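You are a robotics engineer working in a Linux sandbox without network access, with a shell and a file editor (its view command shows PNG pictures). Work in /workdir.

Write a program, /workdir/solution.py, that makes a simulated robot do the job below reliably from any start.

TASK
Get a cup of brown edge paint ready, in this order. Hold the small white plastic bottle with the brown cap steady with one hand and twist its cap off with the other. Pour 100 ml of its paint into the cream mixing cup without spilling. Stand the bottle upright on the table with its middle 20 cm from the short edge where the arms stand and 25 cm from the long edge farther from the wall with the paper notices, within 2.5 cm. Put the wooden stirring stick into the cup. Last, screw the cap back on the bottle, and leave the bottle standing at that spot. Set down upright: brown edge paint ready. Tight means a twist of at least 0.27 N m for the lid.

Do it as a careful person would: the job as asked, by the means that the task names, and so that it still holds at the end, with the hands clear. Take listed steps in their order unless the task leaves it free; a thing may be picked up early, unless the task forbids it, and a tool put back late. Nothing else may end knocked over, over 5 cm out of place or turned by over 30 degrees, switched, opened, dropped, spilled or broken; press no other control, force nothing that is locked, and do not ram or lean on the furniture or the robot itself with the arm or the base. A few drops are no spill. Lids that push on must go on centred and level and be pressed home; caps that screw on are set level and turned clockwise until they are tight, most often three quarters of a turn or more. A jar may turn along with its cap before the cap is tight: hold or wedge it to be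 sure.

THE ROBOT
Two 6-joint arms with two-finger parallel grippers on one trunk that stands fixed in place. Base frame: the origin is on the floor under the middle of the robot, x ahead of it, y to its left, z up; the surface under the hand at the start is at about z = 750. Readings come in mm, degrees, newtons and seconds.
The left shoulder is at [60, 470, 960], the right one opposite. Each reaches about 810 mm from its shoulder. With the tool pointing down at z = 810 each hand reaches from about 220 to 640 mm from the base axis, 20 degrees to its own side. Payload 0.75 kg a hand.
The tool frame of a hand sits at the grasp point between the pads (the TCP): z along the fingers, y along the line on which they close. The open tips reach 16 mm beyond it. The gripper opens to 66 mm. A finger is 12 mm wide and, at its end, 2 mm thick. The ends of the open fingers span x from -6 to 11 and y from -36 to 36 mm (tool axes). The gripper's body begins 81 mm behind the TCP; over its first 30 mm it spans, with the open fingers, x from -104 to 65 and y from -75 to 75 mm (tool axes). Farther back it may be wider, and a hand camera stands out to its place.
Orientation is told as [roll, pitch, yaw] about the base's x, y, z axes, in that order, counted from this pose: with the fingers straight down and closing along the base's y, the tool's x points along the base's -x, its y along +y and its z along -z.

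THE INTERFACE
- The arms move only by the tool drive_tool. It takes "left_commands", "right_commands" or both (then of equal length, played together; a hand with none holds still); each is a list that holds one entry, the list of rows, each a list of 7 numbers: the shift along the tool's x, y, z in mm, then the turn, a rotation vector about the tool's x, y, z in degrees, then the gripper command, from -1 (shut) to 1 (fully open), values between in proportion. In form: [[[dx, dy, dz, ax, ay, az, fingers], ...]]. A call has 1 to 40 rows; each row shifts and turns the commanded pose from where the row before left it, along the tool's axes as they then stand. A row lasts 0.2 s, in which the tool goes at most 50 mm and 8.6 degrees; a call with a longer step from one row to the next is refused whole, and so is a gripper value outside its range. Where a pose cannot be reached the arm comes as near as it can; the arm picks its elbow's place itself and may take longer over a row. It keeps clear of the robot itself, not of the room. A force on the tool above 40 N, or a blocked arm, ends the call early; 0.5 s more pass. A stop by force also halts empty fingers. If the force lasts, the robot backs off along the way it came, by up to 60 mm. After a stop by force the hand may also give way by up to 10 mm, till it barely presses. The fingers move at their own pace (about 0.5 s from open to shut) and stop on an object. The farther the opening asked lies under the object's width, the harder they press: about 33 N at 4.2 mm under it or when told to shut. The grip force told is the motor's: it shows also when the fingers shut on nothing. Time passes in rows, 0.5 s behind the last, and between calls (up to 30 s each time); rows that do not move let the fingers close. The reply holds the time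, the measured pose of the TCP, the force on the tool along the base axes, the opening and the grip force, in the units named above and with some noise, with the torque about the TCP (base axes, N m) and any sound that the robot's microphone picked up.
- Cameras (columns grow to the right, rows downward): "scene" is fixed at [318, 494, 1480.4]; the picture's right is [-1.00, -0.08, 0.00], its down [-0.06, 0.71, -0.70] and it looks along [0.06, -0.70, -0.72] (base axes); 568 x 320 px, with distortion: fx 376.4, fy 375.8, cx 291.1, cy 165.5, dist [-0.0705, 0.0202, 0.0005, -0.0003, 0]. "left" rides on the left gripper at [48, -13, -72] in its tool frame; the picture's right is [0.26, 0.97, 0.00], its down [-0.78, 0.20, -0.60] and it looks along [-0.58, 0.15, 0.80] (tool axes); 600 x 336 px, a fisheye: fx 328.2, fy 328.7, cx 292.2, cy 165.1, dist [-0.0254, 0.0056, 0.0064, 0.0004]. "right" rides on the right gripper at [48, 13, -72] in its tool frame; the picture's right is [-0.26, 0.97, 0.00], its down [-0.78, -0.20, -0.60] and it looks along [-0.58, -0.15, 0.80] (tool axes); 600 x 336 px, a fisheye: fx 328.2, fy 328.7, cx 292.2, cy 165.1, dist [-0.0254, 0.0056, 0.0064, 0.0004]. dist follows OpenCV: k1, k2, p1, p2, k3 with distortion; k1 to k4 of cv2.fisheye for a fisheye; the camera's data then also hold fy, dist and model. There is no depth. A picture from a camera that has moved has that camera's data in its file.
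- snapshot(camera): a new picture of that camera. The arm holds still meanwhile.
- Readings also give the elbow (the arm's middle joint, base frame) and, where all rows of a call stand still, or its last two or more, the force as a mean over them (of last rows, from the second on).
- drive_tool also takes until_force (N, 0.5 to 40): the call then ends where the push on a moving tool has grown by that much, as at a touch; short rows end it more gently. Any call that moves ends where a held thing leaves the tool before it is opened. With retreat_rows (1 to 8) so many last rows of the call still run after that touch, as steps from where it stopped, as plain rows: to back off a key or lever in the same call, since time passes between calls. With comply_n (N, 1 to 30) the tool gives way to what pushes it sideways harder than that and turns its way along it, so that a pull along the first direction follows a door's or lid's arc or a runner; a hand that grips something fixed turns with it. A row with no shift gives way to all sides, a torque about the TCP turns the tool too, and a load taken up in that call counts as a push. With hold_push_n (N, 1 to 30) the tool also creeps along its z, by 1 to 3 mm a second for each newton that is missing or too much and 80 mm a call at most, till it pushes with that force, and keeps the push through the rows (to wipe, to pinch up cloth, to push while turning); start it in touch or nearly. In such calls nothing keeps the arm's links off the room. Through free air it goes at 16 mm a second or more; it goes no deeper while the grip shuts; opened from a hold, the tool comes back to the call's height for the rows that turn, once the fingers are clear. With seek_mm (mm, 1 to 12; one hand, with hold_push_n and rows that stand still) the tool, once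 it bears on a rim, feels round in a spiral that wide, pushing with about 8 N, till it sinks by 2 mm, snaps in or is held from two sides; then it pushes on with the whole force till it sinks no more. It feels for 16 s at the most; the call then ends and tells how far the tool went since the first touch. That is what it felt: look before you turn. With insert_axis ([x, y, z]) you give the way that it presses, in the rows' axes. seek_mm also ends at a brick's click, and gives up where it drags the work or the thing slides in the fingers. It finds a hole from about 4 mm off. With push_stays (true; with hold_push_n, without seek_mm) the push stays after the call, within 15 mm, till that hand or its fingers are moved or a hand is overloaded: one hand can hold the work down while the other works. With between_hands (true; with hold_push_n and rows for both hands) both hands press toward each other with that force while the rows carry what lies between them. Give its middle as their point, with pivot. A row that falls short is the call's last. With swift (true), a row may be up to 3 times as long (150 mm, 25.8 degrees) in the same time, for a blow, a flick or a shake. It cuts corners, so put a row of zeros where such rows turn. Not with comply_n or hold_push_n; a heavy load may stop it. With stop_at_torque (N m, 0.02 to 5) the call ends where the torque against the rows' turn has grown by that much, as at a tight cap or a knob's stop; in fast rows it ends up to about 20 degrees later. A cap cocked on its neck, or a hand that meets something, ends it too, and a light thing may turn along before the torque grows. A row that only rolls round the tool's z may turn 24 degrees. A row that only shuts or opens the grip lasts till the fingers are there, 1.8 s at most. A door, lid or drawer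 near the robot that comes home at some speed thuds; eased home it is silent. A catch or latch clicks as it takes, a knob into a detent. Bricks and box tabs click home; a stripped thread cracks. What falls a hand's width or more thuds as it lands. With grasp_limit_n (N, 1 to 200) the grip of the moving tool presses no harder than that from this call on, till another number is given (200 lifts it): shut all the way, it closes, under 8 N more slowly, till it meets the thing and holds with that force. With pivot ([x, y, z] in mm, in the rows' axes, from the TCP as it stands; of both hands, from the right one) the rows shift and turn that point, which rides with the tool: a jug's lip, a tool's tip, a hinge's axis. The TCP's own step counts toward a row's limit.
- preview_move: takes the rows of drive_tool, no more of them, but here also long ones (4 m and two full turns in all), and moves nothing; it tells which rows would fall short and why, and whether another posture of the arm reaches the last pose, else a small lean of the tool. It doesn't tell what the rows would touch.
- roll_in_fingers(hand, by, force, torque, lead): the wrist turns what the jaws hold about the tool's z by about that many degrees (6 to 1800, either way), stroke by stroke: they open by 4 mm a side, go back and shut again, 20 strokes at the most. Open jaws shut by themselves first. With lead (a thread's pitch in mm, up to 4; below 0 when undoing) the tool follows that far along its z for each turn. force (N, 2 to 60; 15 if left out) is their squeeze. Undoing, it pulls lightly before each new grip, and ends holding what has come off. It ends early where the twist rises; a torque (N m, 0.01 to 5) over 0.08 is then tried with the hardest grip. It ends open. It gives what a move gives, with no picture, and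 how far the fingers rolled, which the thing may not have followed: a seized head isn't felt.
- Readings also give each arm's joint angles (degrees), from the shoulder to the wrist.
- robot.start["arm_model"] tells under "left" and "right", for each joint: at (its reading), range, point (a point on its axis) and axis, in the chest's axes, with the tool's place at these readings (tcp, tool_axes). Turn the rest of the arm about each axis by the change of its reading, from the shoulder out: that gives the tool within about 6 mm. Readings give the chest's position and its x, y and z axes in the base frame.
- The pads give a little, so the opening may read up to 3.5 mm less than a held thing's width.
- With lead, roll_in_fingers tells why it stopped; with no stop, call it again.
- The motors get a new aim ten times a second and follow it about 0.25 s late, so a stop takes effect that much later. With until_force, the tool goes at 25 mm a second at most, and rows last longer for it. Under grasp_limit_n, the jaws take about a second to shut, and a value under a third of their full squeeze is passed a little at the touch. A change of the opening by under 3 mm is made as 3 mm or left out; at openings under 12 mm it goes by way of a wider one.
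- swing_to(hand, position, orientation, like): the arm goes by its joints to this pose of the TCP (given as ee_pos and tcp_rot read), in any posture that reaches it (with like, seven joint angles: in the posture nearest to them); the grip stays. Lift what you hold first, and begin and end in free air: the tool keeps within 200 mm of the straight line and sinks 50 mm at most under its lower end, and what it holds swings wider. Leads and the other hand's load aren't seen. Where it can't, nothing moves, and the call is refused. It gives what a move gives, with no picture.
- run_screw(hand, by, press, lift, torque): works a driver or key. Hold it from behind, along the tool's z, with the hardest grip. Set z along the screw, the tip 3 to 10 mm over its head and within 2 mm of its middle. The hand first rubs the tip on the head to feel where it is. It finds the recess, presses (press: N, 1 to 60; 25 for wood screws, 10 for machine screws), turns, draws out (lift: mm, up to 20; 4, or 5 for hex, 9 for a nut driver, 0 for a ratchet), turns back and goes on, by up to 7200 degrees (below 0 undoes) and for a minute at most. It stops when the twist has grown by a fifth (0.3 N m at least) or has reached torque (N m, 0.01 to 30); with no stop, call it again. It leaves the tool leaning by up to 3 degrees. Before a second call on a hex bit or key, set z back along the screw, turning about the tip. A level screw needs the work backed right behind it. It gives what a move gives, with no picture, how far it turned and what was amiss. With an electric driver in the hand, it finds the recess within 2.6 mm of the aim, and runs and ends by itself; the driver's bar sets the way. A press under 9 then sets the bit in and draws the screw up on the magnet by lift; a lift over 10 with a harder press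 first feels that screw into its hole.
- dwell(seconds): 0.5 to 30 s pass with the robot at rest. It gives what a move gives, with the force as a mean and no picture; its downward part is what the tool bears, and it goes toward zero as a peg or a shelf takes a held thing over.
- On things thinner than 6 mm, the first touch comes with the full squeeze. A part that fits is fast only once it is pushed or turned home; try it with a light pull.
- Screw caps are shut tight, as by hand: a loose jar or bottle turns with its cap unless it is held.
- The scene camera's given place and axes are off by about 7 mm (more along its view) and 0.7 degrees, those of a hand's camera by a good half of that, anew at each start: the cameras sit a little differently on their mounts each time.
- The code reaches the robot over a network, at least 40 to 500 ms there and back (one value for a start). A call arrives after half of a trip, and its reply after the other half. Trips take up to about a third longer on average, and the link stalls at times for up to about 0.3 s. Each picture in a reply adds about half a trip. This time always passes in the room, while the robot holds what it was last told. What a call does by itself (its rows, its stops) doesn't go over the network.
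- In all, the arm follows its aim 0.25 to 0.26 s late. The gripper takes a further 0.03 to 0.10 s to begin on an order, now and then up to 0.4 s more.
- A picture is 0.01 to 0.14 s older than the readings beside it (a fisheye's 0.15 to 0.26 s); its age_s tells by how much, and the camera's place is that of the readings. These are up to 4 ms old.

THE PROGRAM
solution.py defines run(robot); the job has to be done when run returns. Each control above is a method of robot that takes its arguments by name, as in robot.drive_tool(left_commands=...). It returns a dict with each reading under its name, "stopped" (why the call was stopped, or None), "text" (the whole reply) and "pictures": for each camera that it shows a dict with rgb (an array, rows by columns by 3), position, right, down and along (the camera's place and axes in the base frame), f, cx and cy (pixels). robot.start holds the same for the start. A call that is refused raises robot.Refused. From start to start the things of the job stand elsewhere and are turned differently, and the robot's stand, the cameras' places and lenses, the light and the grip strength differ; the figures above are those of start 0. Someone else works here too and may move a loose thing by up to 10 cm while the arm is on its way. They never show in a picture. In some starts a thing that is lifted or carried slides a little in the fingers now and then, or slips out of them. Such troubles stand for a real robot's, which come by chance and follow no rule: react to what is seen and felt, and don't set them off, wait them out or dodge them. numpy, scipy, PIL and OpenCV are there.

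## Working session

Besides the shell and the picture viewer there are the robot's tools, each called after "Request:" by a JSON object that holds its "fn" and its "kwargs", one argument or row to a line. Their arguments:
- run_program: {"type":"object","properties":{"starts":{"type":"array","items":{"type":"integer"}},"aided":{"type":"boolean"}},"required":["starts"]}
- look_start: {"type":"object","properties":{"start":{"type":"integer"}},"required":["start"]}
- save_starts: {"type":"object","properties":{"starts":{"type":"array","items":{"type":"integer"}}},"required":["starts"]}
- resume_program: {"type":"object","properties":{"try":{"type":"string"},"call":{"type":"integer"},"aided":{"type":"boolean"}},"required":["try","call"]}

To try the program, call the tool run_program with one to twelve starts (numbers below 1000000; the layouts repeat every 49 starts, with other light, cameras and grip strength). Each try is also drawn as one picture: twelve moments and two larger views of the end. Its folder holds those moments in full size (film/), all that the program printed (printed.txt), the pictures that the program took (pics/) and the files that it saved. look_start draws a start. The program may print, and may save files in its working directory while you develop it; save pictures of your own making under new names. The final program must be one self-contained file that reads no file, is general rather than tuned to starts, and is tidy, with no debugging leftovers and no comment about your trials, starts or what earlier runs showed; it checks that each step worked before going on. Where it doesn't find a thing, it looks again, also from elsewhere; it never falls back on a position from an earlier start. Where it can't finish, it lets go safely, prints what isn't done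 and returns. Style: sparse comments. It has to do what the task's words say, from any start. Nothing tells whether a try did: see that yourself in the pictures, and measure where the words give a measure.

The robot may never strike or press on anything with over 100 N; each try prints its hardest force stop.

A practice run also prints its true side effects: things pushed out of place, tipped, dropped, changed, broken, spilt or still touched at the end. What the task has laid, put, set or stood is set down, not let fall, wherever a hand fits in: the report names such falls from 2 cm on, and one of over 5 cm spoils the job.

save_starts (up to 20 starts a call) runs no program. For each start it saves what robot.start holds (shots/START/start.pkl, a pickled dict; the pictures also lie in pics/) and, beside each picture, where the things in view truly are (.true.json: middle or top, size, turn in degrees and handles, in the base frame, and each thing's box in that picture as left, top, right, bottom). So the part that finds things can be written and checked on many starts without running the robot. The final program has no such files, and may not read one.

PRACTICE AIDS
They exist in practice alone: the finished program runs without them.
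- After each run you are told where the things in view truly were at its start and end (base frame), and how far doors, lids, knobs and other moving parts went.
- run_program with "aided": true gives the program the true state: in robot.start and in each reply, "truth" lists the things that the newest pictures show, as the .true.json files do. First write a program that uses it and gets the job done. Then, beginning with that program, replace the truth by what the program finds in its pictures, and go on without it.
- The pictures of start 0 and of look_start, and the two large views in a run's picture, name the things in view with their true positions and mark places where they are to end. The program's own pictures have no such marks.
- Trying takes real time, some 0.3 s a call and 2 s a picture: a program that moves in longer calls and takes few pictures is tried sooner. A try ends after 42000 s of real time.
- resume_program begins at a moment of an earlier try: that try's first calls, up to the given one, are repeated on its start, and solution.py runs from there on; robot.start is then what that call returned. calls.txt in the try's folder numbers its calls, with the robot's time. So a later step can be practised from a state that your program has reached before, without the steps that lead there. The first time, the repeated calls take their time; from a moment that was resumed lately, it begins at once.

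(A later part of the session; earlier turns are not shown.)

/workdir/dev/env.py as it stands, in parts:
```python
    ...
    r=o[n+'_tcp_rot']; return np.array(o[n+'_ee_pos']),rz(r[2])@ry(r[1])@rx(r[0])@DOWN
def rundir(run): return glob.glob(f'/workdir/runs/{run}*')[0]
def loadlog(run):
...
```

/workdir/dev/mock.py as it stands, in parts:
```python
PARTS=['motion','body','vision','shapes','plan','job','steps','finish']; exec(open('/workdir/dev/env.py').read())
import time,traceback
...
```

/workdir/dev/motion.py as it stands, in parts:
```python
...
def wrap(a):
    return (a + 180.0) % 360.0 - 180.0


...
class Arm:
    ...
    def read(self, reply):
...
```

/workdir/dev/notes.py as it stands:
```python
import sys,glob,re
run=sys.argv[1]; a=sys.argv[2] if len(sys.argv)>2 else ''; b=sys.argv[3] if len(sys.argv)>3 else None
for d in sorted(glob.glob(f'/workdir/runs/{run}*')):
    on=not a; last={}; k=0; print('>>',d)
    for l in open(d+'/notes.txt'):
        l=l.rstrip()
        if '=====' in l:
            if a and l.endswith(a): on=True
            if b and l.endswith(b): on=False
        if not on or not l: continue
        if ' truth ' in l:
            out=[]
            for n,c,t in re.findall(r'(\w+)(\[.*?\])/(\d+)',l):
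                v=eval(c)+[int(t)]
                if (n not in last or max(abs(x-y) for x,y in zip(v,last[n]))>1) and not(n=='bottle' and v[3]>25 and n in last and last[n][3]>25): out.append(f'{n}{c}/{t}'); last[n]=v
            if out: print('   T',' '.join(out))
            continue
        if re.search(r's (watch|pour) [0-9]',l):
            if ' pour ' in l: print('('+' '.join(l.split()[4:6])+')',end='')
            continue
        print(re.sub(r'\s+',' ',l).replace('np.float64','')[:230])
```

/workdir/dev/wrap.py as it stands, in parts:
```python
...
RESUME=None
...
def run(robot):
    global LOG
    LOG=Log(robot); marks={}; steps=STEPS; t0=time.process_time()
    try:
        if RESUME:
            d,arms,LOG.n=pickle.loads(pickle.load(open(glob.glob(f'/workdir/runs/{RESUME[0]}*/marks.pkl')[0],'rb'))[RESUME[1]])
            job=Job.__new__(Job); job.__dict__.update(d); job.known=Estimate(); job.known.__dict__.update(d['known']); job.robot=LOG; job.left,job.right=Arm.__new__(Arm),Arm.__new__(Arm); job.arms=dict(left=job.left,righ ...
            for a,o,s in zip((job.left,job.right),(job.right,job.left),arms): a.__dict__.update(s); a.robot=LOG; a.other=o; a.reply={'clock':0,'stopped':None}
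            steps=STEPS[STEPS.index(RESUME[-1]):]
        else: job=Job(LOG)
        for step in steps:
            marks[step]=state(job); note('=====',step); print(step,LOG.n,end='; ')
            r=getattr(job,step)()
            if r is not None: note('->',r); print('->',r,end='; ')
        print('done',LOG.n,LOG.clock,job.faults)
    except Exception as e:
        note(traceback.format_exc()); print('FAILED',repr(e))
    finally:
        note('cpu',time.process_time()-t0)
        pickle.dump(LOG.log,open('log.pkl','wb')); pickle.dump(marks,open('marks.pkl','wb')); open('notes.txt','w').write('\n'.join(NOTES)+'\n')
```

Request:
{"fn": "run_program", "kwargs": {
  "starts": [7,17,1,21,20,46,2,29,38,40],
  "aided": true
}}

```text
start 7: the program ran to its end; ended at 566 s after 419 calls; force stops 0; side effects: none; picture: runs/024_start7/film.png
truly, at the start (base frame, mm): brown paint bottle middle [301.0, -144.0, 824.0], turned 167.0 degrees; mixing cup middle [484.0, 10.0, 795.0], turned -48.0 degrees; steel table top [830.0, -220.0, 750.0], turned -90.0 degrees; stirring stick middle [345.0, 10.0, 752.0], turned 158.0 degrees; lid middle [301.0, -144.0, 893.0], turned 167.0 degrees; leather tab middle [378.0, -317.0, 761.0], turned 74.0 degrees; leather tab middle [385.0, -340.0, 763.0], turned 6.0 degrees; leather tab middle [408.0, -299.0, 758.0], turned -36.0 degrees; leather tab middle [409.0, -277.0, 757.0], turned 5.0 degrees; leather tab middle [388.0, -325.0, 759.0], turned -56.0 degrees; leather tab middle [382.0, -270.0, 754.0], turned 33.0 degrees; leather tab middle [419.0, -258.0, 758.0], turned 1.0 degrees; leather tab middle [362.0, -342.0, 761.0], turned -64.0 degrees; leather tab middle [416.0, -268.0, 756.0], turned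 -33.0 degrees; leather tab middle [414.0, -295.0, 757.0], turned 11.0 degrees; leather tab middle [370.0, -275.0, 752.0], turned 75.0 degrees
truly, at the end (base frame, mm): brown paint bottle middle [406.0, -88.0, 824.0], turned -156.0 degrees; mixing cup middle [484.0, 10.0, 795.0], turned -48.0 degrees; stirring stick middle [488.0, 26.0, 819.0], turned 74.0 degrees; pink paint box flap middle [264.0, -452.0, 807.0], turned to -0.0 degrees (shut 0.0, open 115.0); edge paint box middle [260.0, -494.0, 788.0], turned -95.0 degrees; pink box roller middle [258.0, -524.0, 794.0], turned to 0.0 degrees (shut 0.0, open 360.0); round bamboo stand middle [274.0, -498.0, 759.0], turned -90.0 degrees; leather tab middle [240.0, -368.0, 751.0], turned -58.0 degrees; leather tab middle [325.0, -418.0, 755.0], turned -63.0 degrees; leather tab middle [321.0, -375.0, 760.0], turned -30.0 degrees; leather tab middle [319.0, -396.0, 754.0], turned -45.0 degrees; leather tab middle [332.0, -376.0, 758.0], turned 3.0 degrees; leather tab middle [343.0, -399.0, 759.0], turned -43.0 degrees; leather tab middle [323.0, -382.0, 753.0], turned -13.0 degrees; leather tab middle [344.0, -436.0, 755.0], turned -35.0 degrees; leather tab middle [334.0, -406.0, 752.0], turned 20.0 degrees
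truly, parts that move: pink paint box flap turns from 0 (shut) to 115 (open) degrees: -0 at the start, -0 to -0 on the way, -0 at the end; pink box roller turns from 0 (shut) to 360 (open) degrees: 0 at the start, 0 to 0 on the way, 0 at the end
survey 0; hold_bottle 26; uncap 48; pour 86; stand_bottle 156; take_stick 168; dip_stick 189; -> True; regrip 203; seat_cap 223; tighten 396; -> (np.float64(258.68776627179795), np.float64(0.44697877262652724)); leave 409; done 419 566.4 []

start 17: the program ran to its end; ended at 409 s after 282 calls; force stops 0; side effects: none; picture: runs/024_start17/film.png
truly, at the start (base frame, mm): brown paint bottle middle [355.0, -64.0, 824.0], turned -102.0 degrees; mixing cup middle [493.0, -109.0, 795.0], turned -119.0 degrees; steel table top [830.0, -220.0, 750.0], turned -90.0 degrees; stirring stick middle [261.0, 78.0, 752.0], turned 49.0 degrees; lid middle [355.0, -64.0, 893.0], turned -102.0 degrees; leather tab middle [399.0, -224.0, 751.0], turned -45.0 degrees; leather tab middle [339.0, -273.0, 751.0], turned -40.0 degrees; leather tab middle [382.0, -270.0, 754.0], turned 33.0 degrees; leather tab middle [347.0, -286.0, 753.0], turned -79.0 degrees; leather tab middle [370.0, -275.0, 752.0], turned 75.0 degrees; leather tab middle [419.0, -258.0, 758.0], turned 1.0 degrees; leather tab middle [246.0, -286.0, 751.0], turned -66.0 degrees; leather tab middle [270.0, -297.0, 751.0], turned -68.0 degrees; leather tab middle [416.0, -268.0, 756.0], turned -33.0 degrees; leather tab middle [409.0, -277.0, 757.0], turned 5.0 degrees; leather tab middle [426.0, -254.0, 753.0], turned 3.0 degrees
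truly, at the end (base frame, mm): brown paint bottle middle [400.0, -89.0, 824.0], turned -75.0 degrees; mixing cup middle [493.0, -109.0, 795.0], turned -119.0 degrees; stirring stick middle [510.0, -110.0, 819.0], turned -4.0 degrees; pink paint box flap middle [264.0, -452.0, 807.0], turned to -0.0 degrees (shut 0.0, open 115.0); edge paint box middle [260.0, -494.0, 788.0], turned -95.0 degrees; pink box roller middle [258.0, -524.0, 794.0], turned to 0.0 degrees (shut 0.0, open 360.0); round bamboo stand middle [274.0, -499.0, 759.0], turned -90.0 degrees; leather tab middle [240.0, -368.0, 751.0], turned -58.0 degrees; leather tab middle [325.0, -418.0, 755.0], turned -63.0 degrees; leather tab middle [321.0, -375.0, 760.0], turned -30.0 degrees; leather tab middle [319.0, -396.0, 754.0], turned -45.0 degrees; leather tab middle [332.0, -376.0, 758.0], turned 3.0 degrees; leather tab middle [343.0, -399.0, 759.0], turned -43.0 degrees; leather tab middle [323.0, -382.0, 753.0], turned -13.0 degrees; leather tab middle [329.0, -378.0, 755.0], turned -7.0 degrees; leather tab middle [334.0, -406.0, 752.0], turned 20.0 degrees
truly, parts that move: pink paint box flap turns from 0 (shut) to 115 (open) degrees: -0 at the start, -0 to -0 on the way, -0 at the end; pink box roller turns from 0 (shut) to 360 (open) degrees: 0 at the start, 0 to 0 on the way, 0 at the end
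survey 0; hold_bottle 28; uncap 47; pour 88; stand_bottle 165; take_stick 175; dip_stick 209; -> True; regrip 225; seat_cap 243; tighten 263; -> (np.float64(257.1994462227421), np.float64(0.43890098135350897)); leave 273; done 282 409.0 []

start 1: the program ran to its end; ended at 476 s after 300 calls; force stops 0; side effects: none; picture: runs/024_start1/film.png
truly, at the start (base frame, mm): brown paint bottle middle [456.0, -69.0, 824.0], turned 9.0 degrees; mixing cup middle [620.0, 62.0, 795.0], turned 121.0 degrees; steel table top [830.0, -220.0, 750.0], turned -90.0 degrees; stirring stick middle [418.0, 0.0, 752.0], turned -5.0 degrees; lid middle [456.0, -69.0, 893.0], turned 8.0 degrees; leather tab middle [339.0, -272.0, 751.0], turned -40.0 degrees; leather tab middle [399.0, -224.0, 751.0], turned -45.0 degrees; leather tab middle [347.0, -286.0, 753.0], turned -79.0 degrees; leather tab middle [382.0, -270.0, 754.0], turned 33.0 degrees; leather tab middle [370.0, -275.0, 752.0], turned 75.0 degrees; leather tab middle [419.0, -258.0, 758.0], turned 1.0 degrees; leather tab middle [246.0, -286.0, 751.0], turned -66.0 degrees; leather tab middle [270.0, -297.0, 751.0], turned -68.0 degrees; leather tab middle [409.0, -277.0, 757.0], turned 5.0 degrees; leather tab middle [416.0, -268.0, 756.0], turned -33.0 degrees; leather tab middle [378.0, -317.0, 761.0], turned 74.0 degrees
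truly, at the end (base frame, mm): brown paint bottle middle [410.0, -87.0, 824.0], turned -4.0 degrees; mixing cup middle [620.0, 62.0, 795.0], turned 121.0 degrees; stirring stick middle [636.0, 57.0, 819.0], turned 160.0 degrees; pink paint box flap middle [264.0, -452.0, 807.0], turned to -0.0 degrees (shut 0.0, open 115.0); edge paint box middle [260.0, -494.0, 788.0], turned -95.0 degrees; pink box roller middle [258.0, -524.0, 794.0], turned to 0.0 degrees (shut 0.0, open 360.0); round bamboo stand middle [274.0, -498.0, 759.0], turned -90.0 degrees; leather tab middle [240.0, -368.0, 751.0], turned -58.0 degrees; leather tab middle [325.0, -418.0, 755.0], turned -63.0 degrees; leather tab middle [321.0, -375.0, 760.0], turned -30.0 degrees; leather tab middle [319.0, -396.0, 754.0], turned -45.0 degrees; leather tab middle [343.0, -399.0, 759.0], turned -43.0 degrees; leather tab middle [332.0, -376.0, 758.0], turned 3.0 degrees; leather tab middle [344.0, -436.0, 755.0], turned -35.0 degrees; leather tab middle [323.0, -382.0, 753.0], turned -13.0 degrees; leather tab middle [334.0, -406.0, 752.0], turned 20.0 degrees
truly, parts that move: pink paint box flap turns from 0 (shut) to 115 (open) degrees: -0 at the start, -0 to -0 on the way, -0 at the end; pink box roller turns from 0 (shut) to 360 (open) degrees: 0 at the start, 0 to 0 on the way, 0 at the end
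survey 0; hold_bottle 26; uncap 54; pour 89; stand_bottle 160; take_stick 171; dip_stick 198; -> True; regrip 217; seat_cap 233; tighten 281; -> (np.float64(258.0516303004783), np.float64(0.47202232804039346)); leave 291; done 300 475.6 []

start 21: the program ran to its end; ended at 756 s after 501 calls; force stops 0; side effects: brown bottle is still touched; brown bottle/cap is still touched; picture: runs/024_start21/film.png
truly, at the start (base frame, mm): brown paint bottle middle [305.0, -244.0, 824.0], turned -84.0 degrees; mixing cup middle [568.0, -48.0, 795.0], turned -126.0 degrees; steel table top [830.0, -270.0, 750.0], turned -90.0 degrees; stirring stick middle [369.0, -68.0, 752.0], turned -165.0 degrees; lid middle [305.0, -244.0, 893.0], turned -84.0 degrees; pink paint box flap middle [264.0, -502.0, 807.0], turned to -0.0 degrees (shut 0.0, open 115.0); leather tab middle [362.0, -392.0, 761.0], turned -64.0 degrees; leather tab middle [385.0, -390.0, 763.0], turned 6.0 degrees; leather tab middle [321.0, -425.0, 760.0], turned -30.0 degrees; leather tab middle [378.0, -367.0, 761.0], turned 74.0 degrees; leather tab middle [370.0, -419.0, 759.0], turned 14.0 degrees; leather tab middle [341.0, -395.0, 758.0], turned 54.0 degrees; leather tab middle [332.0, -426.0, 758.0], turned 3.0 degrees; leather tab middle [378.0, -384.0, 758.0], turned 43.0 degrees; leather tab middle [358.0, -398.0, 756.0], turned 25.0 degrees; leather tab middle [388.0, -375.0, 759.0], turned -56.0 degrees
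truly, at the end (base frame, mm): brown paint bottle middle [403.0, -143.0, 824.0], turned -68.0 degrees; mixing cup middle [568.0, -48.0, 795.0], turned -126.0 degrees; steel table top [830.0, -270.0, 750.0], turned -90.0 degrees; stirring stick middle [584.0, -52.0, 819.0], turned 168.0 degrees; lid middle [402.0, -143.0, 906.0], turned -131.0 degrees; leather tab middle [399.0, -274.0, 751.0], turned -45.0 degrees; leather tab middle [426.0, -304.0, 753.0], turned 3.0 degrees; leather tab middle [419.0, -308.0, 758.0], turned 1.0 degrees; leather tab middle [462.0, -306.0, 752.0], turned 7.0 degrees; leather tab middle [416.0, -318.0, 756.0], turned -33.0 degrees; leather tab middle [435.0, -314.0, 751.0], turned -13.0 degrees; leather tab middle [461.0, -310.0, 756.0], turned 33.0 degrees; leather tab middle [382.0, -320.0, 754.0], turned 33.0 degrees; leather tab middle [472.0, -310.0, 758.0], turned -68.0 degrees; leather tab middle [408.0, -322.0, 752.0], turned 15.0 degrees; leather tab middle [445.0, -320.0, 758.0], turned -39.0 degrees
truly, parts that move: pink paint box flap turns from 0 (shut) to 115 (open) degrees: -0 at the start, -0 to -0 on the way, -0 at the end; pink box roller turns from 0 (shut) to 360 (open) degrees: 0 at the start, 0 to 0 on the way, 0 at the end
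survey 0; hold_bottle 26; uncap 98; pour 131; stand_bottle 200; take_stick 213; dip_stick 256; -> True; regrip 270; seat_cap 287; FAILED Stuck('the cap does not go over the neck')

start 20: the program ran to its end; ended at 148 s after 52 calls; force stops 0; side effects: none; picture: runs/024_start20/film.png
truly, at the start (base frame, mm): brown paint bottle middle [565.0, -102.0, 824.0], turned -149.0 degrees; mixing cup middle [570.0, 101.0, 795.0], turned 57.0 degrees; stirring stick middle [299.0, -2.0, 752.0], turned 38.0 degrees; lid middle [565.0, -102.0, 893.0], turned -149.0 degrees; pink box roller middle [308.0, -474.0, 794.0], turned to 0.0 degrees (shut 0.0, open 360.0); edge paint box middle [310.0, -444.0, 788.0], turned -95.0 degrees; leather tab middle [449.0, -174.0, 751.0], turned -45.0 degrees; round bamboo stand middle [324.0, -448.0, 759.0], turned -90.0 degrees; pink paint box flap middle [314.0, -402.0, 807.0], turned to -0.0 degrees (shut 0.0, open 115.0); leather tab middle [389.0, -222.0, 751.0], turned -40.0 degrees; leather tab middle [469.0, -208.0, 758.0], turned 1.0 degrees; leather tab middle [432.0, -220.0, 754.0], turned 33.0 degrees; leather tab middle [476.0, -203.0, 753.0], turned 3.0 degrees; leather tab middle [420.0, -225.0, 752.0], turned 75.0 degrees
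truly, at the end (base frame, mm): brown paint bottle middle [565.0, -102.0, 824.0], turned -149.0 degrees; mixing cup middle [570.0, 101.0, 795.0], turned 57.0 degrees; stirring stick middle [299.0, -2.0, 752.0], turned 38.0 degrees; pink paint box flap middle [314.0, -402.0, 807.0], turned to -0.0 degrees (shut 0.0, open 115.0); pink box roller middle [308.0, -474.0, 794.0], turned to 0.0 degrees (shut 0.0, open 360.0); edge paint box middle [310.0, -444.0, 788.0], turned -95.0 degrees; round bamboo stand middle [324.0, -448.0, 759.0], turned -90.0 degrees; leather tab middle [290.0, -318.0, 751.0], turned -58.0 degrees; leather tab middle [375.0, -368.0, 755.0], turned -63.0 degrees; leather tab middle [369.0, -346.0, 754.0], turned -45.0 degrees; leather tab middle [394.0, -386.0, 755.0], turned -35.0 degrees; leather tab middle [371.0, -325.0, 760.0], turned -30.0 degrees; leather tab middle [389.0, -373.0, 752.0], turned 10.0 degrees; leather tab middle [384.0, -356.0, 752.0], turned 20.0 degrees; leather tab middle [410.0, -394.0, 761.0], turned 11.0 degrees; leather tab middle [373.0, -332.0, 753.0], turned -13.0 degrees
truly, parts that move: pink box roller turns from 0 (shut) to 360 (open) degrees: 0 at the start, 0 to 0 on the way, 0 at the end; pink paint box flap turns from 0 (shut) to 115 (open) degrees: -0 at the start, -0 to -0 on the way, -0 at the end
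survey 0; hold_bottle 27; FAILED Stuck('the cap could not be reached')

start 46: the program ran to its end; ended at 349 s after 256 calls; force stops 0; side effects: brown bottle is still touched; brown bottle/cap is still touched; picture: runs/024_start46/film.png
truly, at the start (base frame, mm): brown paint bottle middle [559.0, 11.0, 824.0], turned -105.0 degrees; mixing cup middle [637.0, 190.0, 795.0], turned 15.0 degrees; steel table top [955.0, 148.0, 750.0], turned -45.0 degrees; stirring stick middle [384.0, -103.0, 752.0], turned -22.0 degrees; lid middle [559.0, 11.0, 893.0], turned -105.0 degrees; leather tab middle [589.0, -311.0, 751.0], turned -21.0 degrees; leather tab middle [578.0, -332.0, 751.0], turned -43.0 degrees; leather tab middle [653.0, -159.0, 751.0], turned 0.0 degrees; leather tab middle [613.0, -302.0, 751.0], turned -23.0 degrees; leather tab middle [644.0, -236.0, 751.0], turned 5.0 degrees
truly, at the end (base frame, mm): brown paint bottle middle [466.0, -112.0, 825.0], turned -119.0 degrees; mixing cup middle [637.0, 190.0, 795.0], turned 15.0 degrees; steel table top [955.0, 148.0, 750.0], turned -45.0 degrees; stirring stick middle [640.0, 207.0, 819.0], turned -101.0 degrees; lid middle [464.0, -112.0, 912.0], turned -172.0 degrees; leather tab middle [653.0, -159.0, 751.0], turned 0.0 degrees; leather tab middle [644.0, -236.0, 751.0], turned 5.0 degrees; leather tab middle [673.0, -203.0, 754.0], turned 78.0 degrees; leather tab middle [668.0, -215.0, 752.0], turned 120.0 degrees; leather tab middle [691.0, -169.0, 758.0], turned 46.0 degrees; leather tab middle [660.0, -240.0, 753.0], turned -34.0 degrees; leather tab middle [692.0, -161.0, 753.0], turned 48.0 degrees; leather tab middle [589.0, -311.0, 751.0], turned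 -21.0 degrees; leather tab middle [613.0, -302.0, 751.0], turned -23.0 degrees; leather tab middle [698.0, -190.0, 757.0], turned 50.0 degrees; leather tab middle [578.0, -332.0, 751.0], turned -43.0 degrees
survey 0; hold_bottle 26; uncap 52; pour 94; stand_bottle 174; take_stick 186; dip_stick 208; -> True; regrip 222; seat_cap 242; FAILED Stuck("the bottle's mouth is not in sight")

start 2: the program ran to its end; ended at 667 s after 432 calls; force stops 0; side effects: brown bottle is still touched; brown bottle/cap is still touched; picture: runs/024_start2/film.png
truly, at the start (base frame, mm): brown paint bottle middle [449.0, -83.0, 824.0], turned -132.0 degrees; mixing cup middle [411.0, 148.0, 795.0], turned -147.0 degrees; steel table top [830.0, -170.0, 750.0], turned -90.0 degrees; stirring stick middle [254.0, 102.0, 752.0], turned -39.0 degrees; lid middle [449.0, -83.0, 893.0], turned -132.0 degrees; leather tab middle [339.0, -222.0, 751.0], turned -40.0 degrees; leather tab middle [347.0, -236.0, 753.0], turned -79.0 degrees; leather tab middle [382.0, -220.0, 754.0], turned 33.0 degrees; leather tab middle [370.0, -225.0, 752.0], turned 75.0 degrees; leather tab middle [399.0, -174.0, 751.0], turned -45.0 degrees; leather tab middle [419.0, -208.0, 758.0], turned 1.0 degrees; leather tab middle [378.0, -267.0, 761.0], turned 74.0 degrees; leather tab middle [409.0, -227.0, 757.0], turned 5.0 degrees; leather tab middle [416.0, -218.0, 756.0], turned -33.0 degrees; leather tab middle [270.0, -247.0, 751.0], turned -68.0 degrees; leather tab middle [365.0, -248.0, 751.0], turned -96.0 degrees
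truly, at the end (base frame, mm): brown paint bottle middle [402.0, -43.0, 824.0], turned -130.0 degrees; mixing cup middle [411.0, 148.0, 795.0], turned -147.0 degrees; steel table top [830.0, -170.0, 750.0], turned -90.0 degrees; stirring stick middle [423.0, 160.0, 819.0], turned 46.0 degrees; lid middle [404.0, -44.0, 906.0], turned -168.0 degrees; leather tab middle [399.0, -174.0, 751.0], turned -45.0 degrees; leather tab middle [426.0, -203.0, 753.0], turned 3.0 degrees; leather tab middle [419.0, -208.0, 758.0], turned 1.0 degrees; leather tab middle [462.0, -206.0, 752.0], turned 7.0 degrees; leather tab middle [416.0, -218.0, 756.0], turned -33.0 degrees; leather tab middle [435.0, -214.0, 751.0], turned -13.0 degrees; leather tab middle [461.0, -210.0, 756.0], turned 33.0 degrees; leather tab middle [382.0, -220.0, 754.0], turned 33.0 degrees; leather tab middle [472.0, -210.0, 758.0], turned -68.0 degrees; leather tab middle [408.0, -221.0, 752.0], turned 15.0 degrees; leather tab middle [445.0, -220.0, 758.0], turned -39.0 degrees
truly, parts that move: pink paint box flap turns from 0 (shut) to 115 (open) degrees: -0 at the start, -0 to -0 on the way, -0 at the end; pink box roller turns from 0 (shut) to 360 (open) degrees: 0 at the start, 0 to 0 on the way, 0 at the end
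survey 0; hold_bottle 28; uncap 46; pour 87; stand_bottle 159; take_stick 173; dip_stick 192; -> True; regrip 206; seat_cap 220; FAILED Stuck('the cap does not go over the neck')

start 29: the program ran to its end; ended at 369 s after 254 calls; force stops 0; side effects: none; picture: runs/024_start29/film.png
truly, at the start (base frame, mm): brown paint bottle middle [404.0, -79.0, 824.0], turned -33.0 degrees; mixing cup middle [623.0, 16.0, 795.0], turned -39.0 degrees; steel table top [830.0, -270.0, 750.0], turned -90.0 degrees; stirring stick middle [361.0, 85.0, 752.0], turned -165.0 degrees; lid middle [404.0, -79.0, 893.0], turned -33.0 degrees; leather tab middle [399.0, -274.0, 751.0], turned -45.0 degrees; leather tab middle [419.0, -308.0, 758.0], turned 1.0 degrees; leather tab middle [382.0, -320.0, 754.0], turned 33.0 degrees; leather tab middle [416.0, -318.0, 756.0], turned -33.0 degrees; leather tab middle [370.0, -325.0, 752.0], turned 75.0 degrees; leather tab middle [339.0, -322.0, 751.0], turned -40.0 degrees; leather tab middle [409.0, -327.0, 757.0], turned 5.0 degrees; leather tab middle [426.0, -303.0, 753.0], turned 3.0 degrees; leather tab middle [347.0, -336.0, 753.0], turned -79.0 degrees; leather tab middle [445.0, -320.0, 758.0], turned -39.0 degrees; leather tab middle [408.0, -349.0, 758.0], turned -36.0 degrees
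truly, at the end (base frame, mm): brown paint bottle middle [406.0, -140.0, 824.0], turned -34.0 degrees; mixing cup middle [623.0, 16.0, 795.0], turned -39.0 degrees; stirring stick middle [638.0, 8.0, 819.0], turned -27.0 degrees; pink paint box flap middle [264.0, -502.0, 807.0], turned to -0.0 degrees (shut 0.0, open 115.0); edge paint box middle [260.0, -544.0, 788.0], turned -95.0 degrees; pink box roller middle [258.0, -574.0, 794.0], turned to 0.0 degrees (shut 0.0, open 360.0); leather tab middle [240.0, -418.0, 751.0], turned -58.0 degrees; leather tab middle [321.0, -425.0, 760.0], turned -30.0 degrees; leather tab middle [319.0, -446.0, 754.0], turned -45.0 degrees; leather tab middle [332.0, -426.0, 758.0], turned 3.0 degrees; leather tab middle [323.0, -432.0, 753.0], turned -13.0 degrees; leather tab middle [325.0, -468.0, 755.0], turned -63.0 degrees; leather tab middle [224.0, -343.0, 751.0], turned -88.0 degrees; leather tab middle [326.0, -402.0, 754.0], turned 37.0 degrees; leather tab middle [343.0, -449.0, 759.0], turned -43.0 degrees; round bamboo stand middle [274.0, -548.0, 759.0], turned -90.0 degrees
truly, parts that move: pink paint box flap turns from 0 (shut) to 115 (open) degrees: -0 at the start, -0 to -0 on the way, -0 at the end; pink box roller turns from 0 (shut) to 360 (open) degrees: 0 at the start, 0 to 0 on the way, 0 at the end
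survey 0; hold_bottle 26; uncap 43; pour 64; stand_bottle 140; take_stick 153; dip_stick 172; -> True; regrip 189; seat_cap 209; tighten 233; -> (np.float64(257.4242793886829), np.float64(0.43006025304391765)); leave 243; done 254 368.5 []

start 38: the program ran to its end; ended at 429 s after 299 calls; force stops 0; side effects: none; picture: runs/024_start38/film.png
truly, at the start (base frame, mm): brown paint bottle middle [515.0, -70.0, 824.0], turned -135.0 degrees; mixing cup middle [617.0, 123.0, 795.0], turned 155.0 degrees; steel table top [830.0, -170.0, 750.0], turned -90.0 degrees; stirring stick middle [324.0, 109.0, 752.0], turned -73.0 degrees; lid middle [515.0, -70.0, 893.0], turned -135.0 degrees; leather tab middle [399.0, -174.0, 751.0], turned -45.0 degrees; leather tab middle [419.0, -208.0, 758.0], turned 1.0 degrees; leather tab middle [382.0, -220.0, 754.0], turned 33.0 degrees; leather tab middle [339.0, -222.0, 751.0], turned -40.0 degrees; leather tab middle [370.0, -225.0, 752.0], turned 75.0 degrees; leather tab middle [416.0, -218.0, 756.0], turned -33.0 degrees; leather tab middle [426.0, -203.0, 753.0], turned 3.0 degrees; leather tab middle [409.0, -227.0, 757.0], turned 5.0 degrees; leather tab middle [347.0, -236.0, 753.0], turned -79.0 degrees; leather tab middle [445.0, -220.0, 758.0], turned -39.0 degrees; leather tab middle [435.0, -214.0, 751.0], turned -13.0 degrees
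truly, at the end (base frame, mm): brown paint bottle middle [405.0, -34.0, 824.0], turned -144.0 degrees; mixing cup middle [617.0, 123.0, 795.0], turned 155.0 degrees; stirring stick middle [634.0, 122.0, 819.0], turned 177.0 degrees; pink paint box flap middle [264.0, -402.0, 807.0], turned to -0.0 degrees (shut 0.0, open 115.0); pink box roller middle [258.0, -474.0, 794.0], turned to 0.0 degrees (shut 0.0, open 360.0); edge paint box middle [260.0, -444.0, 788.0], turned -95.0 degrees; round bamboo stand middle [274.0, -448.0, 759.0], turned -90.0 degrees; leather tab middle [325.0, -368.0, 755.0], turned -63.0 degrees; leather tab middle [344.0, -386.0, 755.0], turned -35.0 degrees; leather tab middle [360.0, -394.0, 761.0], turned 11.0 degrees; leather tab middle [240.0, -318.0, 751.0], turned -58.0 degrees; leather tab middle [319.0, -346.0, 754.0], turned -45.0 degrees; leather tab middle [339.0, -373.0, 752.0], turned 10.0 degrees; leather tab middle [334.0, -356.0, 752.0], turned 20.0 degrees; leather tab middle [321.0, -325.0, 760.0], turned -30.0 degrees; leather tab middle [343.0, -349.0, 759.0], turned -43.0 degrees
truly, parts that move: pink paint box flap turns from 0 (shut) to 115 (open) degrees: -0 at the start, -0 to -0 on the way, -0 at the end; pink box roller turns from 0 (shut) to 360 (open) degrees: 0 at the start, 0 to 0 on the way, 0 at the end
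survey 0; hold_bottle 30; uncap 63; pour 102; stand_bottle 176; take_stick 190; dip_stick 208; -> True; regrip 224; seat_cap 246; tighten 273; -> (np.float64(260.32923407961465), np.float64(0.47209778985450257)); leave 290; done 299 428.8 []

start 40: the program ran to its end; ended at 565 s after 457 calls; force stops 0; side effects: brown bottle is still touched; brown bottle/cap is still touched; picture: runs/024_start40/film.png
truly, at the start (base frame, mm): brown paint bottle middle [467.0, 7.0, 824.0], turned 131.0 degrees; mixing cup middle [584.0, 129.0, 795.0], turned -101.0 degrees; steel table top [880.0, -170.0, 750.0], turned -90.0 degrees; stirring stick middle [327.0, 40.0, 752.0], turned -153.0 degrees; lid middle [467.0, 7.0, 893.0], turned 131.0 degrees; leather tab middle [296.0, -236.0, 751.0], turned -66.0 degrees; leather tab middle [389.0, -222.0, 751.0], turned -40.0 degrees; leather tab middle [320.0, -247.0, 751.0], turned -68.0 degrees; leather tab middle [397.0, -236.0, 753.0], turned -79.0 degrees; leather tab middle [274.0, -243.0, 751.0], turned -88.0 degrees; leather tab middle [420.0, -225.0, 752.0], turned 75.0 degrees; leather tab middle [432.0, -220.0, 754.0], turned 33.0 degrees; leather tab middle [449.0, -174.0, 751.0], turned -45.0 degrees; leather tab middle [415.0, -248.0, 751.0], turned -96.0 degrees; leather tab middle [428.0, -267.0, 761.0], turned 74.0 degrees; leather tab middle [469.0, -208.0, 758.0], turned 1.0 degrees
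truly, at the end (base frame, mm): brown paint bottle middle [424.0, -78.0, 825.0], turned 112.0 degrees; mixing cup middle [584.0, 129.0, 795.0], turned -101.0 degrees; steel table top [880.0, -170.0, 750.0], turned -90.0 degrees; stirring stick middle [586.0, 146.0, 820.0], turned 76.0 degrees; lid middle [422.0, -82.0, 907.0], turned 79.0 degrees; leather tab middle [449.0, -174.0, 751.0], turned -45.0 degrees; leather tab middle [469.0, -208.0, 758.0], turned 1.0 degrees; leather tab middle [476.0, -203.0, 753.0], turned 3.0 degrees; leather tab middle [432.0, -220.0, 754.0], turned 33.0 degrees; leather tab middle [466.0, -218.0, 756.0], turned -33.0 degrees; leather tab middle [420.0, -225.0, 752.0], turned 75.0 degrees; leather tab middle [458.0, -221.0, 752.0], turned 15.0 degrees; leather tab middle [485.0, -214.0, 751.0], turned -13.0 degrees; leather tab middle [389.0, -222.0, 751.0], turned -40.0 degrees; leather tab middle [466.0, -224.0, 754.0], turned 3.0 degrees; leather tab middle [459.0, -227.0, 757.0], turned 5.0 degrees
truly, parts that move: pink paint box flap turns from 0 (shut) to 115 (open) degrees: -0 at the start, -0 to -0 on the way, -0 at the end; pink box roller turns from 0 (shut) to 360 (open) degrees: 0 at the start, 0 to 0 on the way, 0 at the end
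survey 0; hold_bottle 30; uncap 61; pour 97; stand_bottle 168; take_stick 179; dip_stick 196; -> True; regrip 210; seat_cap 243; FAILED Stuck('the cap does not go over the neck')
```

```bash
cd /workdir/dev; for s in 21 2; do python notes.py 024_start$s/ regrip 2>/dev/null| head -0; done; ls ../runs | grep 024; python - <<'E'
import re
s=open('/workdir/dev/notes.py').read()
s=s.replace("glob.glob(f'/workdir/runs/{run}*')","glob.glob(f'/workdir/runs/{run}') or glob.glob(f'/workdir/runs/{run}*')")
open('/workdir/dev/notes.py','w').write(s)
s=open('/workdir/dev/env.py').read()
s=s.replace("glob.glob(f'/workdir/runs/{run}*')[0]","(glob.glob(f'/workdir/runs/{run}') or glob.glob(f'/workdir/runs/{run}*'))[0]")
open('/workdir/dev/env.py','w').write(s)
s=open('/workdir/dev/wrap.py').read()
s=s.replace("glob.glob(f'/workdir/runs/{RESUME[0]}*/marks.pkl')[0]","f'/workdir/runs/{RESUME[0]}/marks.pkl'")
open('/workdir/dev/wrap.py','w').write(s)
E
python notes.py 024_start21 seat_cap | grep -v " learn .*True" | cut -c1-170 | head -70
```

```text
024_start1
024_start17
024_start2
024_start20
024_start21
024_start29
024_start38
024_start40
024_start46
024_start7
>> /workdir/runs/024_start21
#287 471s ===== seat_cap
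#287 471s plan the bottle's mouth 7 gap 40 [ 43. 26. 83. 1. 70. -159.]
   T bottle[403, -143, 825]/0 cup[568, -48, 795]/0 stick[584, -52, 819]/58 lid[402, -146, 963]/1
#289 478s cap in hand [-0.05 0.39 7.31 -0.94 0.8 ] 0.71 [ 0.45 -0.74 6.85]
#290 478s sight right [ 399.01 -139.68 897.2 ] [-0.71 -0.1 ] 0.79 tool [ 1.21 -2.63 72.75] dq [ 1. 0.8 -0.6 -1.1 0.8 -0.7]
   T lid[402, -144, 932]/1
#298 488s sight right [ 399.91 -139.86 898.04] [0.26 0.23] 0.81 tool [ 0.44 0.49 40.34] dq [ 1. 0.7 -0.6 -1.1 0.7 -0.7]
   T lid[404, -144, 913]/1
#305 496s sight right [ 399.65 -139.48 897.5 ] [0.15 0.13] 0.68 tool [-1.09 -1.1 21.37] dq [ 1. 0.7 -0.7 -1.1 0.7 -0.7]
#312 506s hop [0. 0. 0.] [-0.11 -0.17 11.95] [0.79 0.49 7.23] [ 8. 7. 17.]
   T lid[403, -143, 906]/2
#320 517s hop [-0.4 -0.8 0. ] [-0.2 -1.16 12.25] [-0.29 0.3 7.33] [ 7. 6. 20.]
#328 527s hop [ 0. -1.2 0. ] [ 0.12 -2.08 11.27] [ 0.74 -1.5 7.34] [ 7. 7. 19.]
#336 538s hop [-1.2 -0.8 0. ] [-2.7 -1.91 11.28] [-0.47 0.32 7.34] [ 5. 5. 17.]
#344 548s hop [-1.2 -1.2 0. ] [-1.57 -1.69 11.28] [-0.47 0.33 7.63] [ 8. 8. 17.]
#352 559s hop [-1.2 -1.2 0. ] [-2.63 -3.6 12.1 ] [-0.33 -1.78 7.35] [ 7. 7. 18.]
   T lid[402, -145, 906]/2
#360 569s hop [-1.6 -0.4 0. ] [-3.55 -2.82 12.61] [-1.63 -0.78 7.35] [ 8. 7. 18.]
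#368 580s hop [-0.4 2. 0. ] [-2.99 -0.02 11.79] [0. 1.09 7.33] [ 4. 4. 15.]
   T lid[402, -142, 906]/2
#376 590s hop [ 2. -0.4 0. ] [ 0.59 -0.84 11.04] [ 0.29 -0.03 7.43] [ 2. 1. 14.]
   T bottle[405, -142, 824]/1
#384 601s hop [ 2. -0.4 0. ] [ 1.31 -1.27 11.76] [ 1.35 -1.07 7.53] [ 6. 7. 19.]
   T lid[404, -144, 906]/2
#392 612s hop [-1.6 1.2 0. ] [-2.8 -0.61 10.48] [-0.61 1.48 7.63] [ 7. 5. 17.]
   T lid[402, -142, 906]/2
#400 622s hop [2. 0.4 0. ] [-0.42 -0.28 11.55] [1.89 0.33 7.61] [ 4. 5. 18.]
   T lid[404, -143, 906]/2
#408 632s hop [-2.4 0.8 0. ] [-4.51 -0.12 11.58] [-2.79 1.5 7.64] [ 7. 7. 17.]
   T lid[399, -142, 906]/2
#412 639s hop [1.2 2. 0. ] [ 0.03 0.5 11.24] [1.27 2.31 7.51] [ 8. 7. 18.]
   T lid[403, -141, 906]/2
#420 649s hop [-2. 0.8 0. ] [-3.17 0.04 13.27] [-1.69 0.49 7.54] [ 7. 8. 18.]
   T bottle[403, -142, 824]/1 lid[401, -142, 906]/2
#428 660s hop [-1.2 2.4 0. ] [-1.43 1.13 11.75] [-1.7 2.18 7.54] [ 8. 7. 18.]
#436 670s hop [0. 2.8 0. ] [-0.69 0.61 11.06] [1.41 2.07 7.43] [ 6. 6. 18.]
   T lid[404, -141, 906]/2
#444 680s hop [0. 2.8 0. ] [-1.65 2.23 12.04] [-0.33 2.36 7.53] [ 7. 6. 19.]
   T lid[402, -141, 906]/2
#452 691s hop [ 1.2 -2.8 0. ] [-0.22 -2.45 13.18] [ 1.89 -2.69 7.95] [ 5. 6. 18.]
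   T lid[404, -146, 906]/2
#460 702s hop [ 2.8 -0.4 0. ] [-0.14 -1. 11.05] [ 1.27 -0.2 7.31] [ 5. 5. 16.]
   T lid[404, -143, 906]/2
#468 712s hop [-0.4 -2.8 0. ] [-1.66 -2.78 12.79] [-0.48 -1.21 7.14] [ 7. 5. 16.]
   T lid[402, -144, 906]/2
#476 723s hop [ 2.8 -0.8 0. ] [ 0.19 -2.18 11.76] [ 2.09 -1.69 7.62] [ 3. 3. 18.]
   T lid[404, -145, 906]/1
#484 734s hop [ 0. -3.2 0. ] [-0.47 -4.79 11.08] [-0.54 -2.17 7.25] [ 8. 8. 19.]
   T lid[402, -145, 906]/2
#492 744s hop [2.8 0.8 0. ] [ 3.09 -2.07 8.04] [ 3.3 -0.4 7.32] [ 7. 5. 18.]
   T lid[406, -143, 906]/1
#500 755s hop [-2.4 -1.6 0. ] [-3.35 -2.92 12.2 ] [-1.11 -0.57 10.16] [ 4. 3. 17.]
   T lid[402, -143, 906]/1
#501 755s Traceback (most recent call last):
 File "solution.py", line 1799, in run
 r=getattr(job,step)()
 File "solution.py", line 1722, in seat_cap
 raise Stuck("the cap does not go over the neck")
<run_path>.Stuck: the cap does not go over the neck
#501 755s cpu 17.84
```

```bash
cd /workdir/dev; python notes.py 024_start7 seat_cap tighten | grep -v " learn .*True" | cut -c1-170 | head -50; python notes.py 024_start2 seat_cap tighten | grep -v " learn .*True" | cut -c1-170 | head -50
```

```text
>> /workdir/runs/024_start7
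#223 314s ===== seat_cap
#223 314s plan the bottle's mouth 12 gap 40 [ 48. 36. 68. -1. 78. -161.]
   T bottle[403, -90, 824]/0 cup[484, 10, 795]/0 stick[488, 26, 819]/121 lid[402, -94, 965]/1
#226 326s cap in hand [-0.64 0.21 6.44 -0.6 1.23] 0.83 [-0.76 -0.37 6.71]
#227 326s sight right [405.55 -88.92 896.3 ] [-0.97 -0.31] 0.8 tool [ 1.06 -2.61 76.37] dq [-0.2 0. -0. 1.1 -1.2 -2.9]
   T lid[402, -91, 930]/0
#235 334s sight right [406.43 -88.24 897.88] [0.13 0.34] 0.78 tool [-0.4 0.65 39.15] dq [-0.2 -0. -0.1 1.2 -1.2 -2.9]
   T lid[402, -91, 910]/0
#238 336s sight right [406.09 -88.58 897.07] [-0.12 -0.09] 0.53 tool [-0.61 0.28 20.2 ] dq [-0.2 -0. -0.1 1.1 -1.2 -2.9]
#245 345s hop [0. 0. 0.] [-0.36 -0.02 10.32] [1.35 0.33 9.57] [ 5. 6. 17.]
   T lid[404, -90, 906]/1
#253 353s hop [-0.4 0. 0. ] [-1.35 -0.6 10.33] [0.78 1.39 9.72] [10. 10. 19.]
#261 362s hop [-0.4 0. 0. ] [-2.04 -0.16 12.26] [-0.25 0.89 9.91] [ 7. 10. 20.]
   T lid[402, -90, 906]/1
#269 371s hop [ 0. -0.8 0. ] [-0.8 -1.05 13.87] [0.61 0.01 9.74] [10. 11. 19.]
#277 380s hop [-0.8 -0.8 0. ] [-0.99 -2.59 12.85] [ 1.52 -0.13 9.61] [10. 11. 19.]
   T bottle[405, -89, 824]/1 lid[404, -91, 906]/2
#285 388s hop [-0.8 -0.8 0. ] [-2.61 -3.26 11.26] [-1.23 -0.4 9.92] [ 7. 6. 21.]
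   T lid[401, -91, 906]/2
#293 397s hop [ 0. -1.6 0. ] [-1.59 -4.7 10.83] [-0.79 -1.88 9.75] [ 7. 8. 20.]
   T lid[401, -93, 906]/2
#301 406s hop [ 0.4 -1.6 0. ] [-0.47 -2.94 13.29] [-0.23 -1.61 9.62] [ 9. 9. 21.]
#309 415s hop [-1.6 1.6 0. ] [-2.51 -0.15 12.37] [-1.85 1.29 9.91] [10. 10. 20.]
   T lid[400, -89, 906]/2
#317 424s hop [ 1.2 -2. 0. ] [-0.23 -4.11 11.43] [ 0.31 -1.5 9.33] [10. 11. 19.]
   T lid[402, -92, 906]/2
#325 433s hop [-0.4 2.4 0. ] [-1.44 1.13 13.16] [-1.47 1.37 9.79] [ 9. 9. 20.]
   T lid[401, -89, 906]/1
#333 441s hop [ 1.6 -2. 0. ] [ 1.1 -3.31 11.13] [ 2.31 -1.11 9.83] [10. 11. 19.]
   T lid[404, -92, 906]/2
#341 450s hop [-0.4 2.8 0. ] [-0.92 1.12 11.95] [0.99 1.97 9.51] [10. 10. 20.]
   T lid[403, -89, 906]/2
#349 459s hop [-0.4 2.8 0. ] [-1.34 0.11 11.94] [0.06 1.48 9.8 ] [10. 10. 20.]
#357 468s hop [-2.4 -0.4 0. ] [-3.93 -0.66 11.76] [-3.07 -0.23 9.59] [ 9. 10. 18.]
   T bottle[403, -90, 824]/1 lid[399, -91, 906]/2
#365 477s hop [ 1.2 -2. 0. ] [-1.87 -2.73 9.9 ] [-0.03 -1.21 9.52] [ 7. 9. 21.]
   T lid[402, -92, 906]/2
#373 486s hop [ 1.2 -2. 0. ] [ 0.91 -3.6 13.64] [ 0.29 -2.14 9.79] [10. 11. 20.]
#378 492s hop [-0.4 2.8 0. ] [-0.95 1.6 11.33] [-0.06 1.34 9.47] [ 9. 10. 20.]
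   T lid[402, -89, 906]/1
#386 501s hop [-0.8 2.8 0. ] [-1.83 2.33 10.16] [-1.82 3.26 9.89] [ 9. 10. 20.]
   T lid[400, -88, 906]/1
#394 510s hop [2.4 1.2 0. ] [0.97 0.3 9.14] [ 1.5 -0.28 1.96] [1. 2. 6.]
#395 512s pressed [2.77 1.14 0.18] [10.1 11.2 17.9]
   T lid[405, -89, 897]/0
>> /workdir/runs/024_start2
#220 383s ===== seat_cap
#220 383s plan the bottle's mouth 14 gap 40 [ 52. 44. 53. -2. 83. -160.]
   T bottle[402, -44, 826]/0 cup[411, 148, 795]/0 stick[423, 160, 819]/58 lid[404, -44, 974]/1
#223 395s cap in hand [ 0.33 0.23 5.6 -0.28 0.13] 0.82 [-0.11 0.21 6.52]
#224 395s sight right [401.98 -43.93 898.16] [-0.96 -0.6 ] 0.84 tool [-4.13 -0.52 80.91] dq [-0.8 -0. 0.1 2.1 0.2 0.5]
   T lid[401, -44, 934]/0
#229 401s sight right [402.06 -43.76 898.22] [-0.06 0.1 ] 0.88 tool [ 0.32 1.11 39.98] dq [-0.8 -0. 0.1 2.1 0.2 0.5]
   T lid[401, -45, 912]/0
#237 410s sight right [402.06 -43.63 898.28] [0.08 0.26] 0.82 tool [ 0.43 -0.08 18.14] dq [-0.8 -0. 0.1 2.2 0.2 0.5]
#244 420s hop [0. 0. 0.] [-0.47 -0.36 12.06] [-0.24 1.08 6.7 ] [ 5. 7. 13.]
   T bottle[402, -43, 824]/0 lid[401, -43, 906]/1
#252 431s hop [ 0.4 -0.4 0. ] [-1.1 -1.73 10.29] [1.52 1.13 7.1 ] [12. 17. 18.]
   T bottle[404, -42, 824]/1 lid[403, -43, 906]/1
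#260 441s hop [ 0.4 -0.4 0. ] [-0.49 -1.33 12.09] [ 0.57 -0.4 6.8 ] [ 3. 6. 12.]
   T lid[402, -45, 906]/1
#268 452s hop [-1.2 -0.4 0. ] [-1.85 -0.91 13.36] [-0.42 -0.71 6.67] [13. 17. 16.]
#276 462s hop [-2. 0.4 0. ] [-3.6 -1.04 10.78] [-2.5 1.07 6.84] [ 9. 10. 16.]
   T lid[398, -43, 906]/1
#284 473s hop [-1.6 -0.4 0. ] [-2.31 -2.44 10.58] [-1.14 -1.5 6.98] [ 2. 4. 10.]
   T lid[400, -46, 906]/1
#292 483s hop [-1.6 0.4 0. ] [-2.59 -0.04 9.09] [-1.39 0.78 6.76] [12. 16. 18.]
   T lid[399, -43, 906]/2
#299 492s hop [ 0.8 -2. 0. ] [-0.19 -2.91 11.79] [ 1.07 -2. 6.98] [ 1. 2. 11.]
   T bottle[402, -43, 824]/0 lid[402, -46, 906]/1
#303 498s hop [ 2. -0.4 0. ] [ 1.01 -1.62 11.5 ] [0.71 0.78 6.66] [11. 14. 6.]
   T lid[402, -44, 906]/1
#311 509s hop [ 2. -0.4 0. ] [ 2.14 -1.9 12.79] [ 2.68 -1.3 7.68] [14. 15. 19.]
   T lid[403, -46, 907]/1
#319 520s hop [0. 2.4 0. ] [-1.87 2.34 11.48] [-0.61 2.06 6.97] [ 2. 5. 13.]
   T lid[400, -42, 906]/1
#327 530s hop [ 2. -0.4 0. ] [ 1.21 -2.54 13.07] [ 3.09 -0.94 8.05] [11. 13. 19.]
   T lid[404, -45, 907]/1
#335 541s hop [-2.4 -0.8 0. ] [-2.71 -2.05 9.56] [-2.23 -0.7 6.68] [13. 17. 16.]
   T lid[399, -45, 906]/1
#343 551s hop [ 2. -0.4 0. ] [ 1.76 -1.04 11.85] [2.1 0.01 6.79] [12. 17. 17.]
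   T lid[403, -44, 906]/2
#351 561s hop [-0.4 -2.4 0. ] [-0.42 -4.2 10.8 ] [-1.04 -1.8 6.68] [13. 14. 16.]
   T lid[400, -46, 906]/1
#359 572s hop [0.8 2.8 0. ] [ 0.05 0.72 12.14] [0.19 2.2 6.9 ] [13. 18. 17.]
   T lid[401, -42, 906]/1
#367 583s hop [ 0. -2.4 0. ] [-1.73 -4.55 8.77] [-0.05 -2.7 7.87] [12. 15. 20.]
   T lid[401, -47, 907]/1
#375 593s hop [ 0.8 -1.2 0. ] [-0.2 -2.84 11.28] [ 0.7 -1. 6.77] [11. 12. 20.]
   T lid[401, -45, 906]/2
#383 603s hop [2. 2.4 0. ] [ 1.87 1.36 11.27] [2.21 2.16 6.67] [11. 12. 17.]
   T lid[403, -42, 906]/1
#391 614s hop [-2. 2.4 0. ] [-2.65 1.86 10.87] [-1.91 2.35 6.75] [12. 16. 17.]
   T lid[399, -42, 906]/2
#399 624s hop [ 0.8 -1.2 0. ] [ 0.31 -2.63 9.88] [ 1.08 -1.51 7.67] [12. 15. 20.]
```

```bash
cd /workdir; grep -l "seek_mm" -r dev runs/*/calls.txt runs/*/*.py 2>/dev/null | head -30; ls runs; ls runs/024_start21 | head; grep -h "seek_mm" runs/*/calls.txt | cut -c1-400 | head -20
```

```text
dev/old/v1/finish.py
runs/018_start0/solution.py
runs/019_start0/solution.py
runs/020_start13/solution.py
runs/020_start17/solution.py
runs/020_start3/solution.py
runs/020_start7/solution.py
runs/021_start13/solution.py
runs/021_start17/solution.py
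runs/021_start21/solution.py
runs/021_start33/solution.py
runs/021_start46/solution.py
runs/021_start7/solution.py
runs/022_start13/solution.py
002_start1
005_start0
006_start7
007_start0
008_start0
008_start1
009_start0
010_start0
011_start0
012_start0
013_start0
016_start0
017_start0
018_start0
019_start0
020_start13
020_start17
020_start3
020_start7
021_start13
021_start17
021_start21
021_start33
021_start46
021_start7
022_start13
023_start13
023_start17
023_start7
024_start1
024_start17
024_start2
024_start20
024_start21
024_start29
024_start38
024_start40
024_start46
024_start7
calls.txt
film
film.png
log.pkl
marks.pkl
notes.txt
pics
printed.txt
solution.py
```

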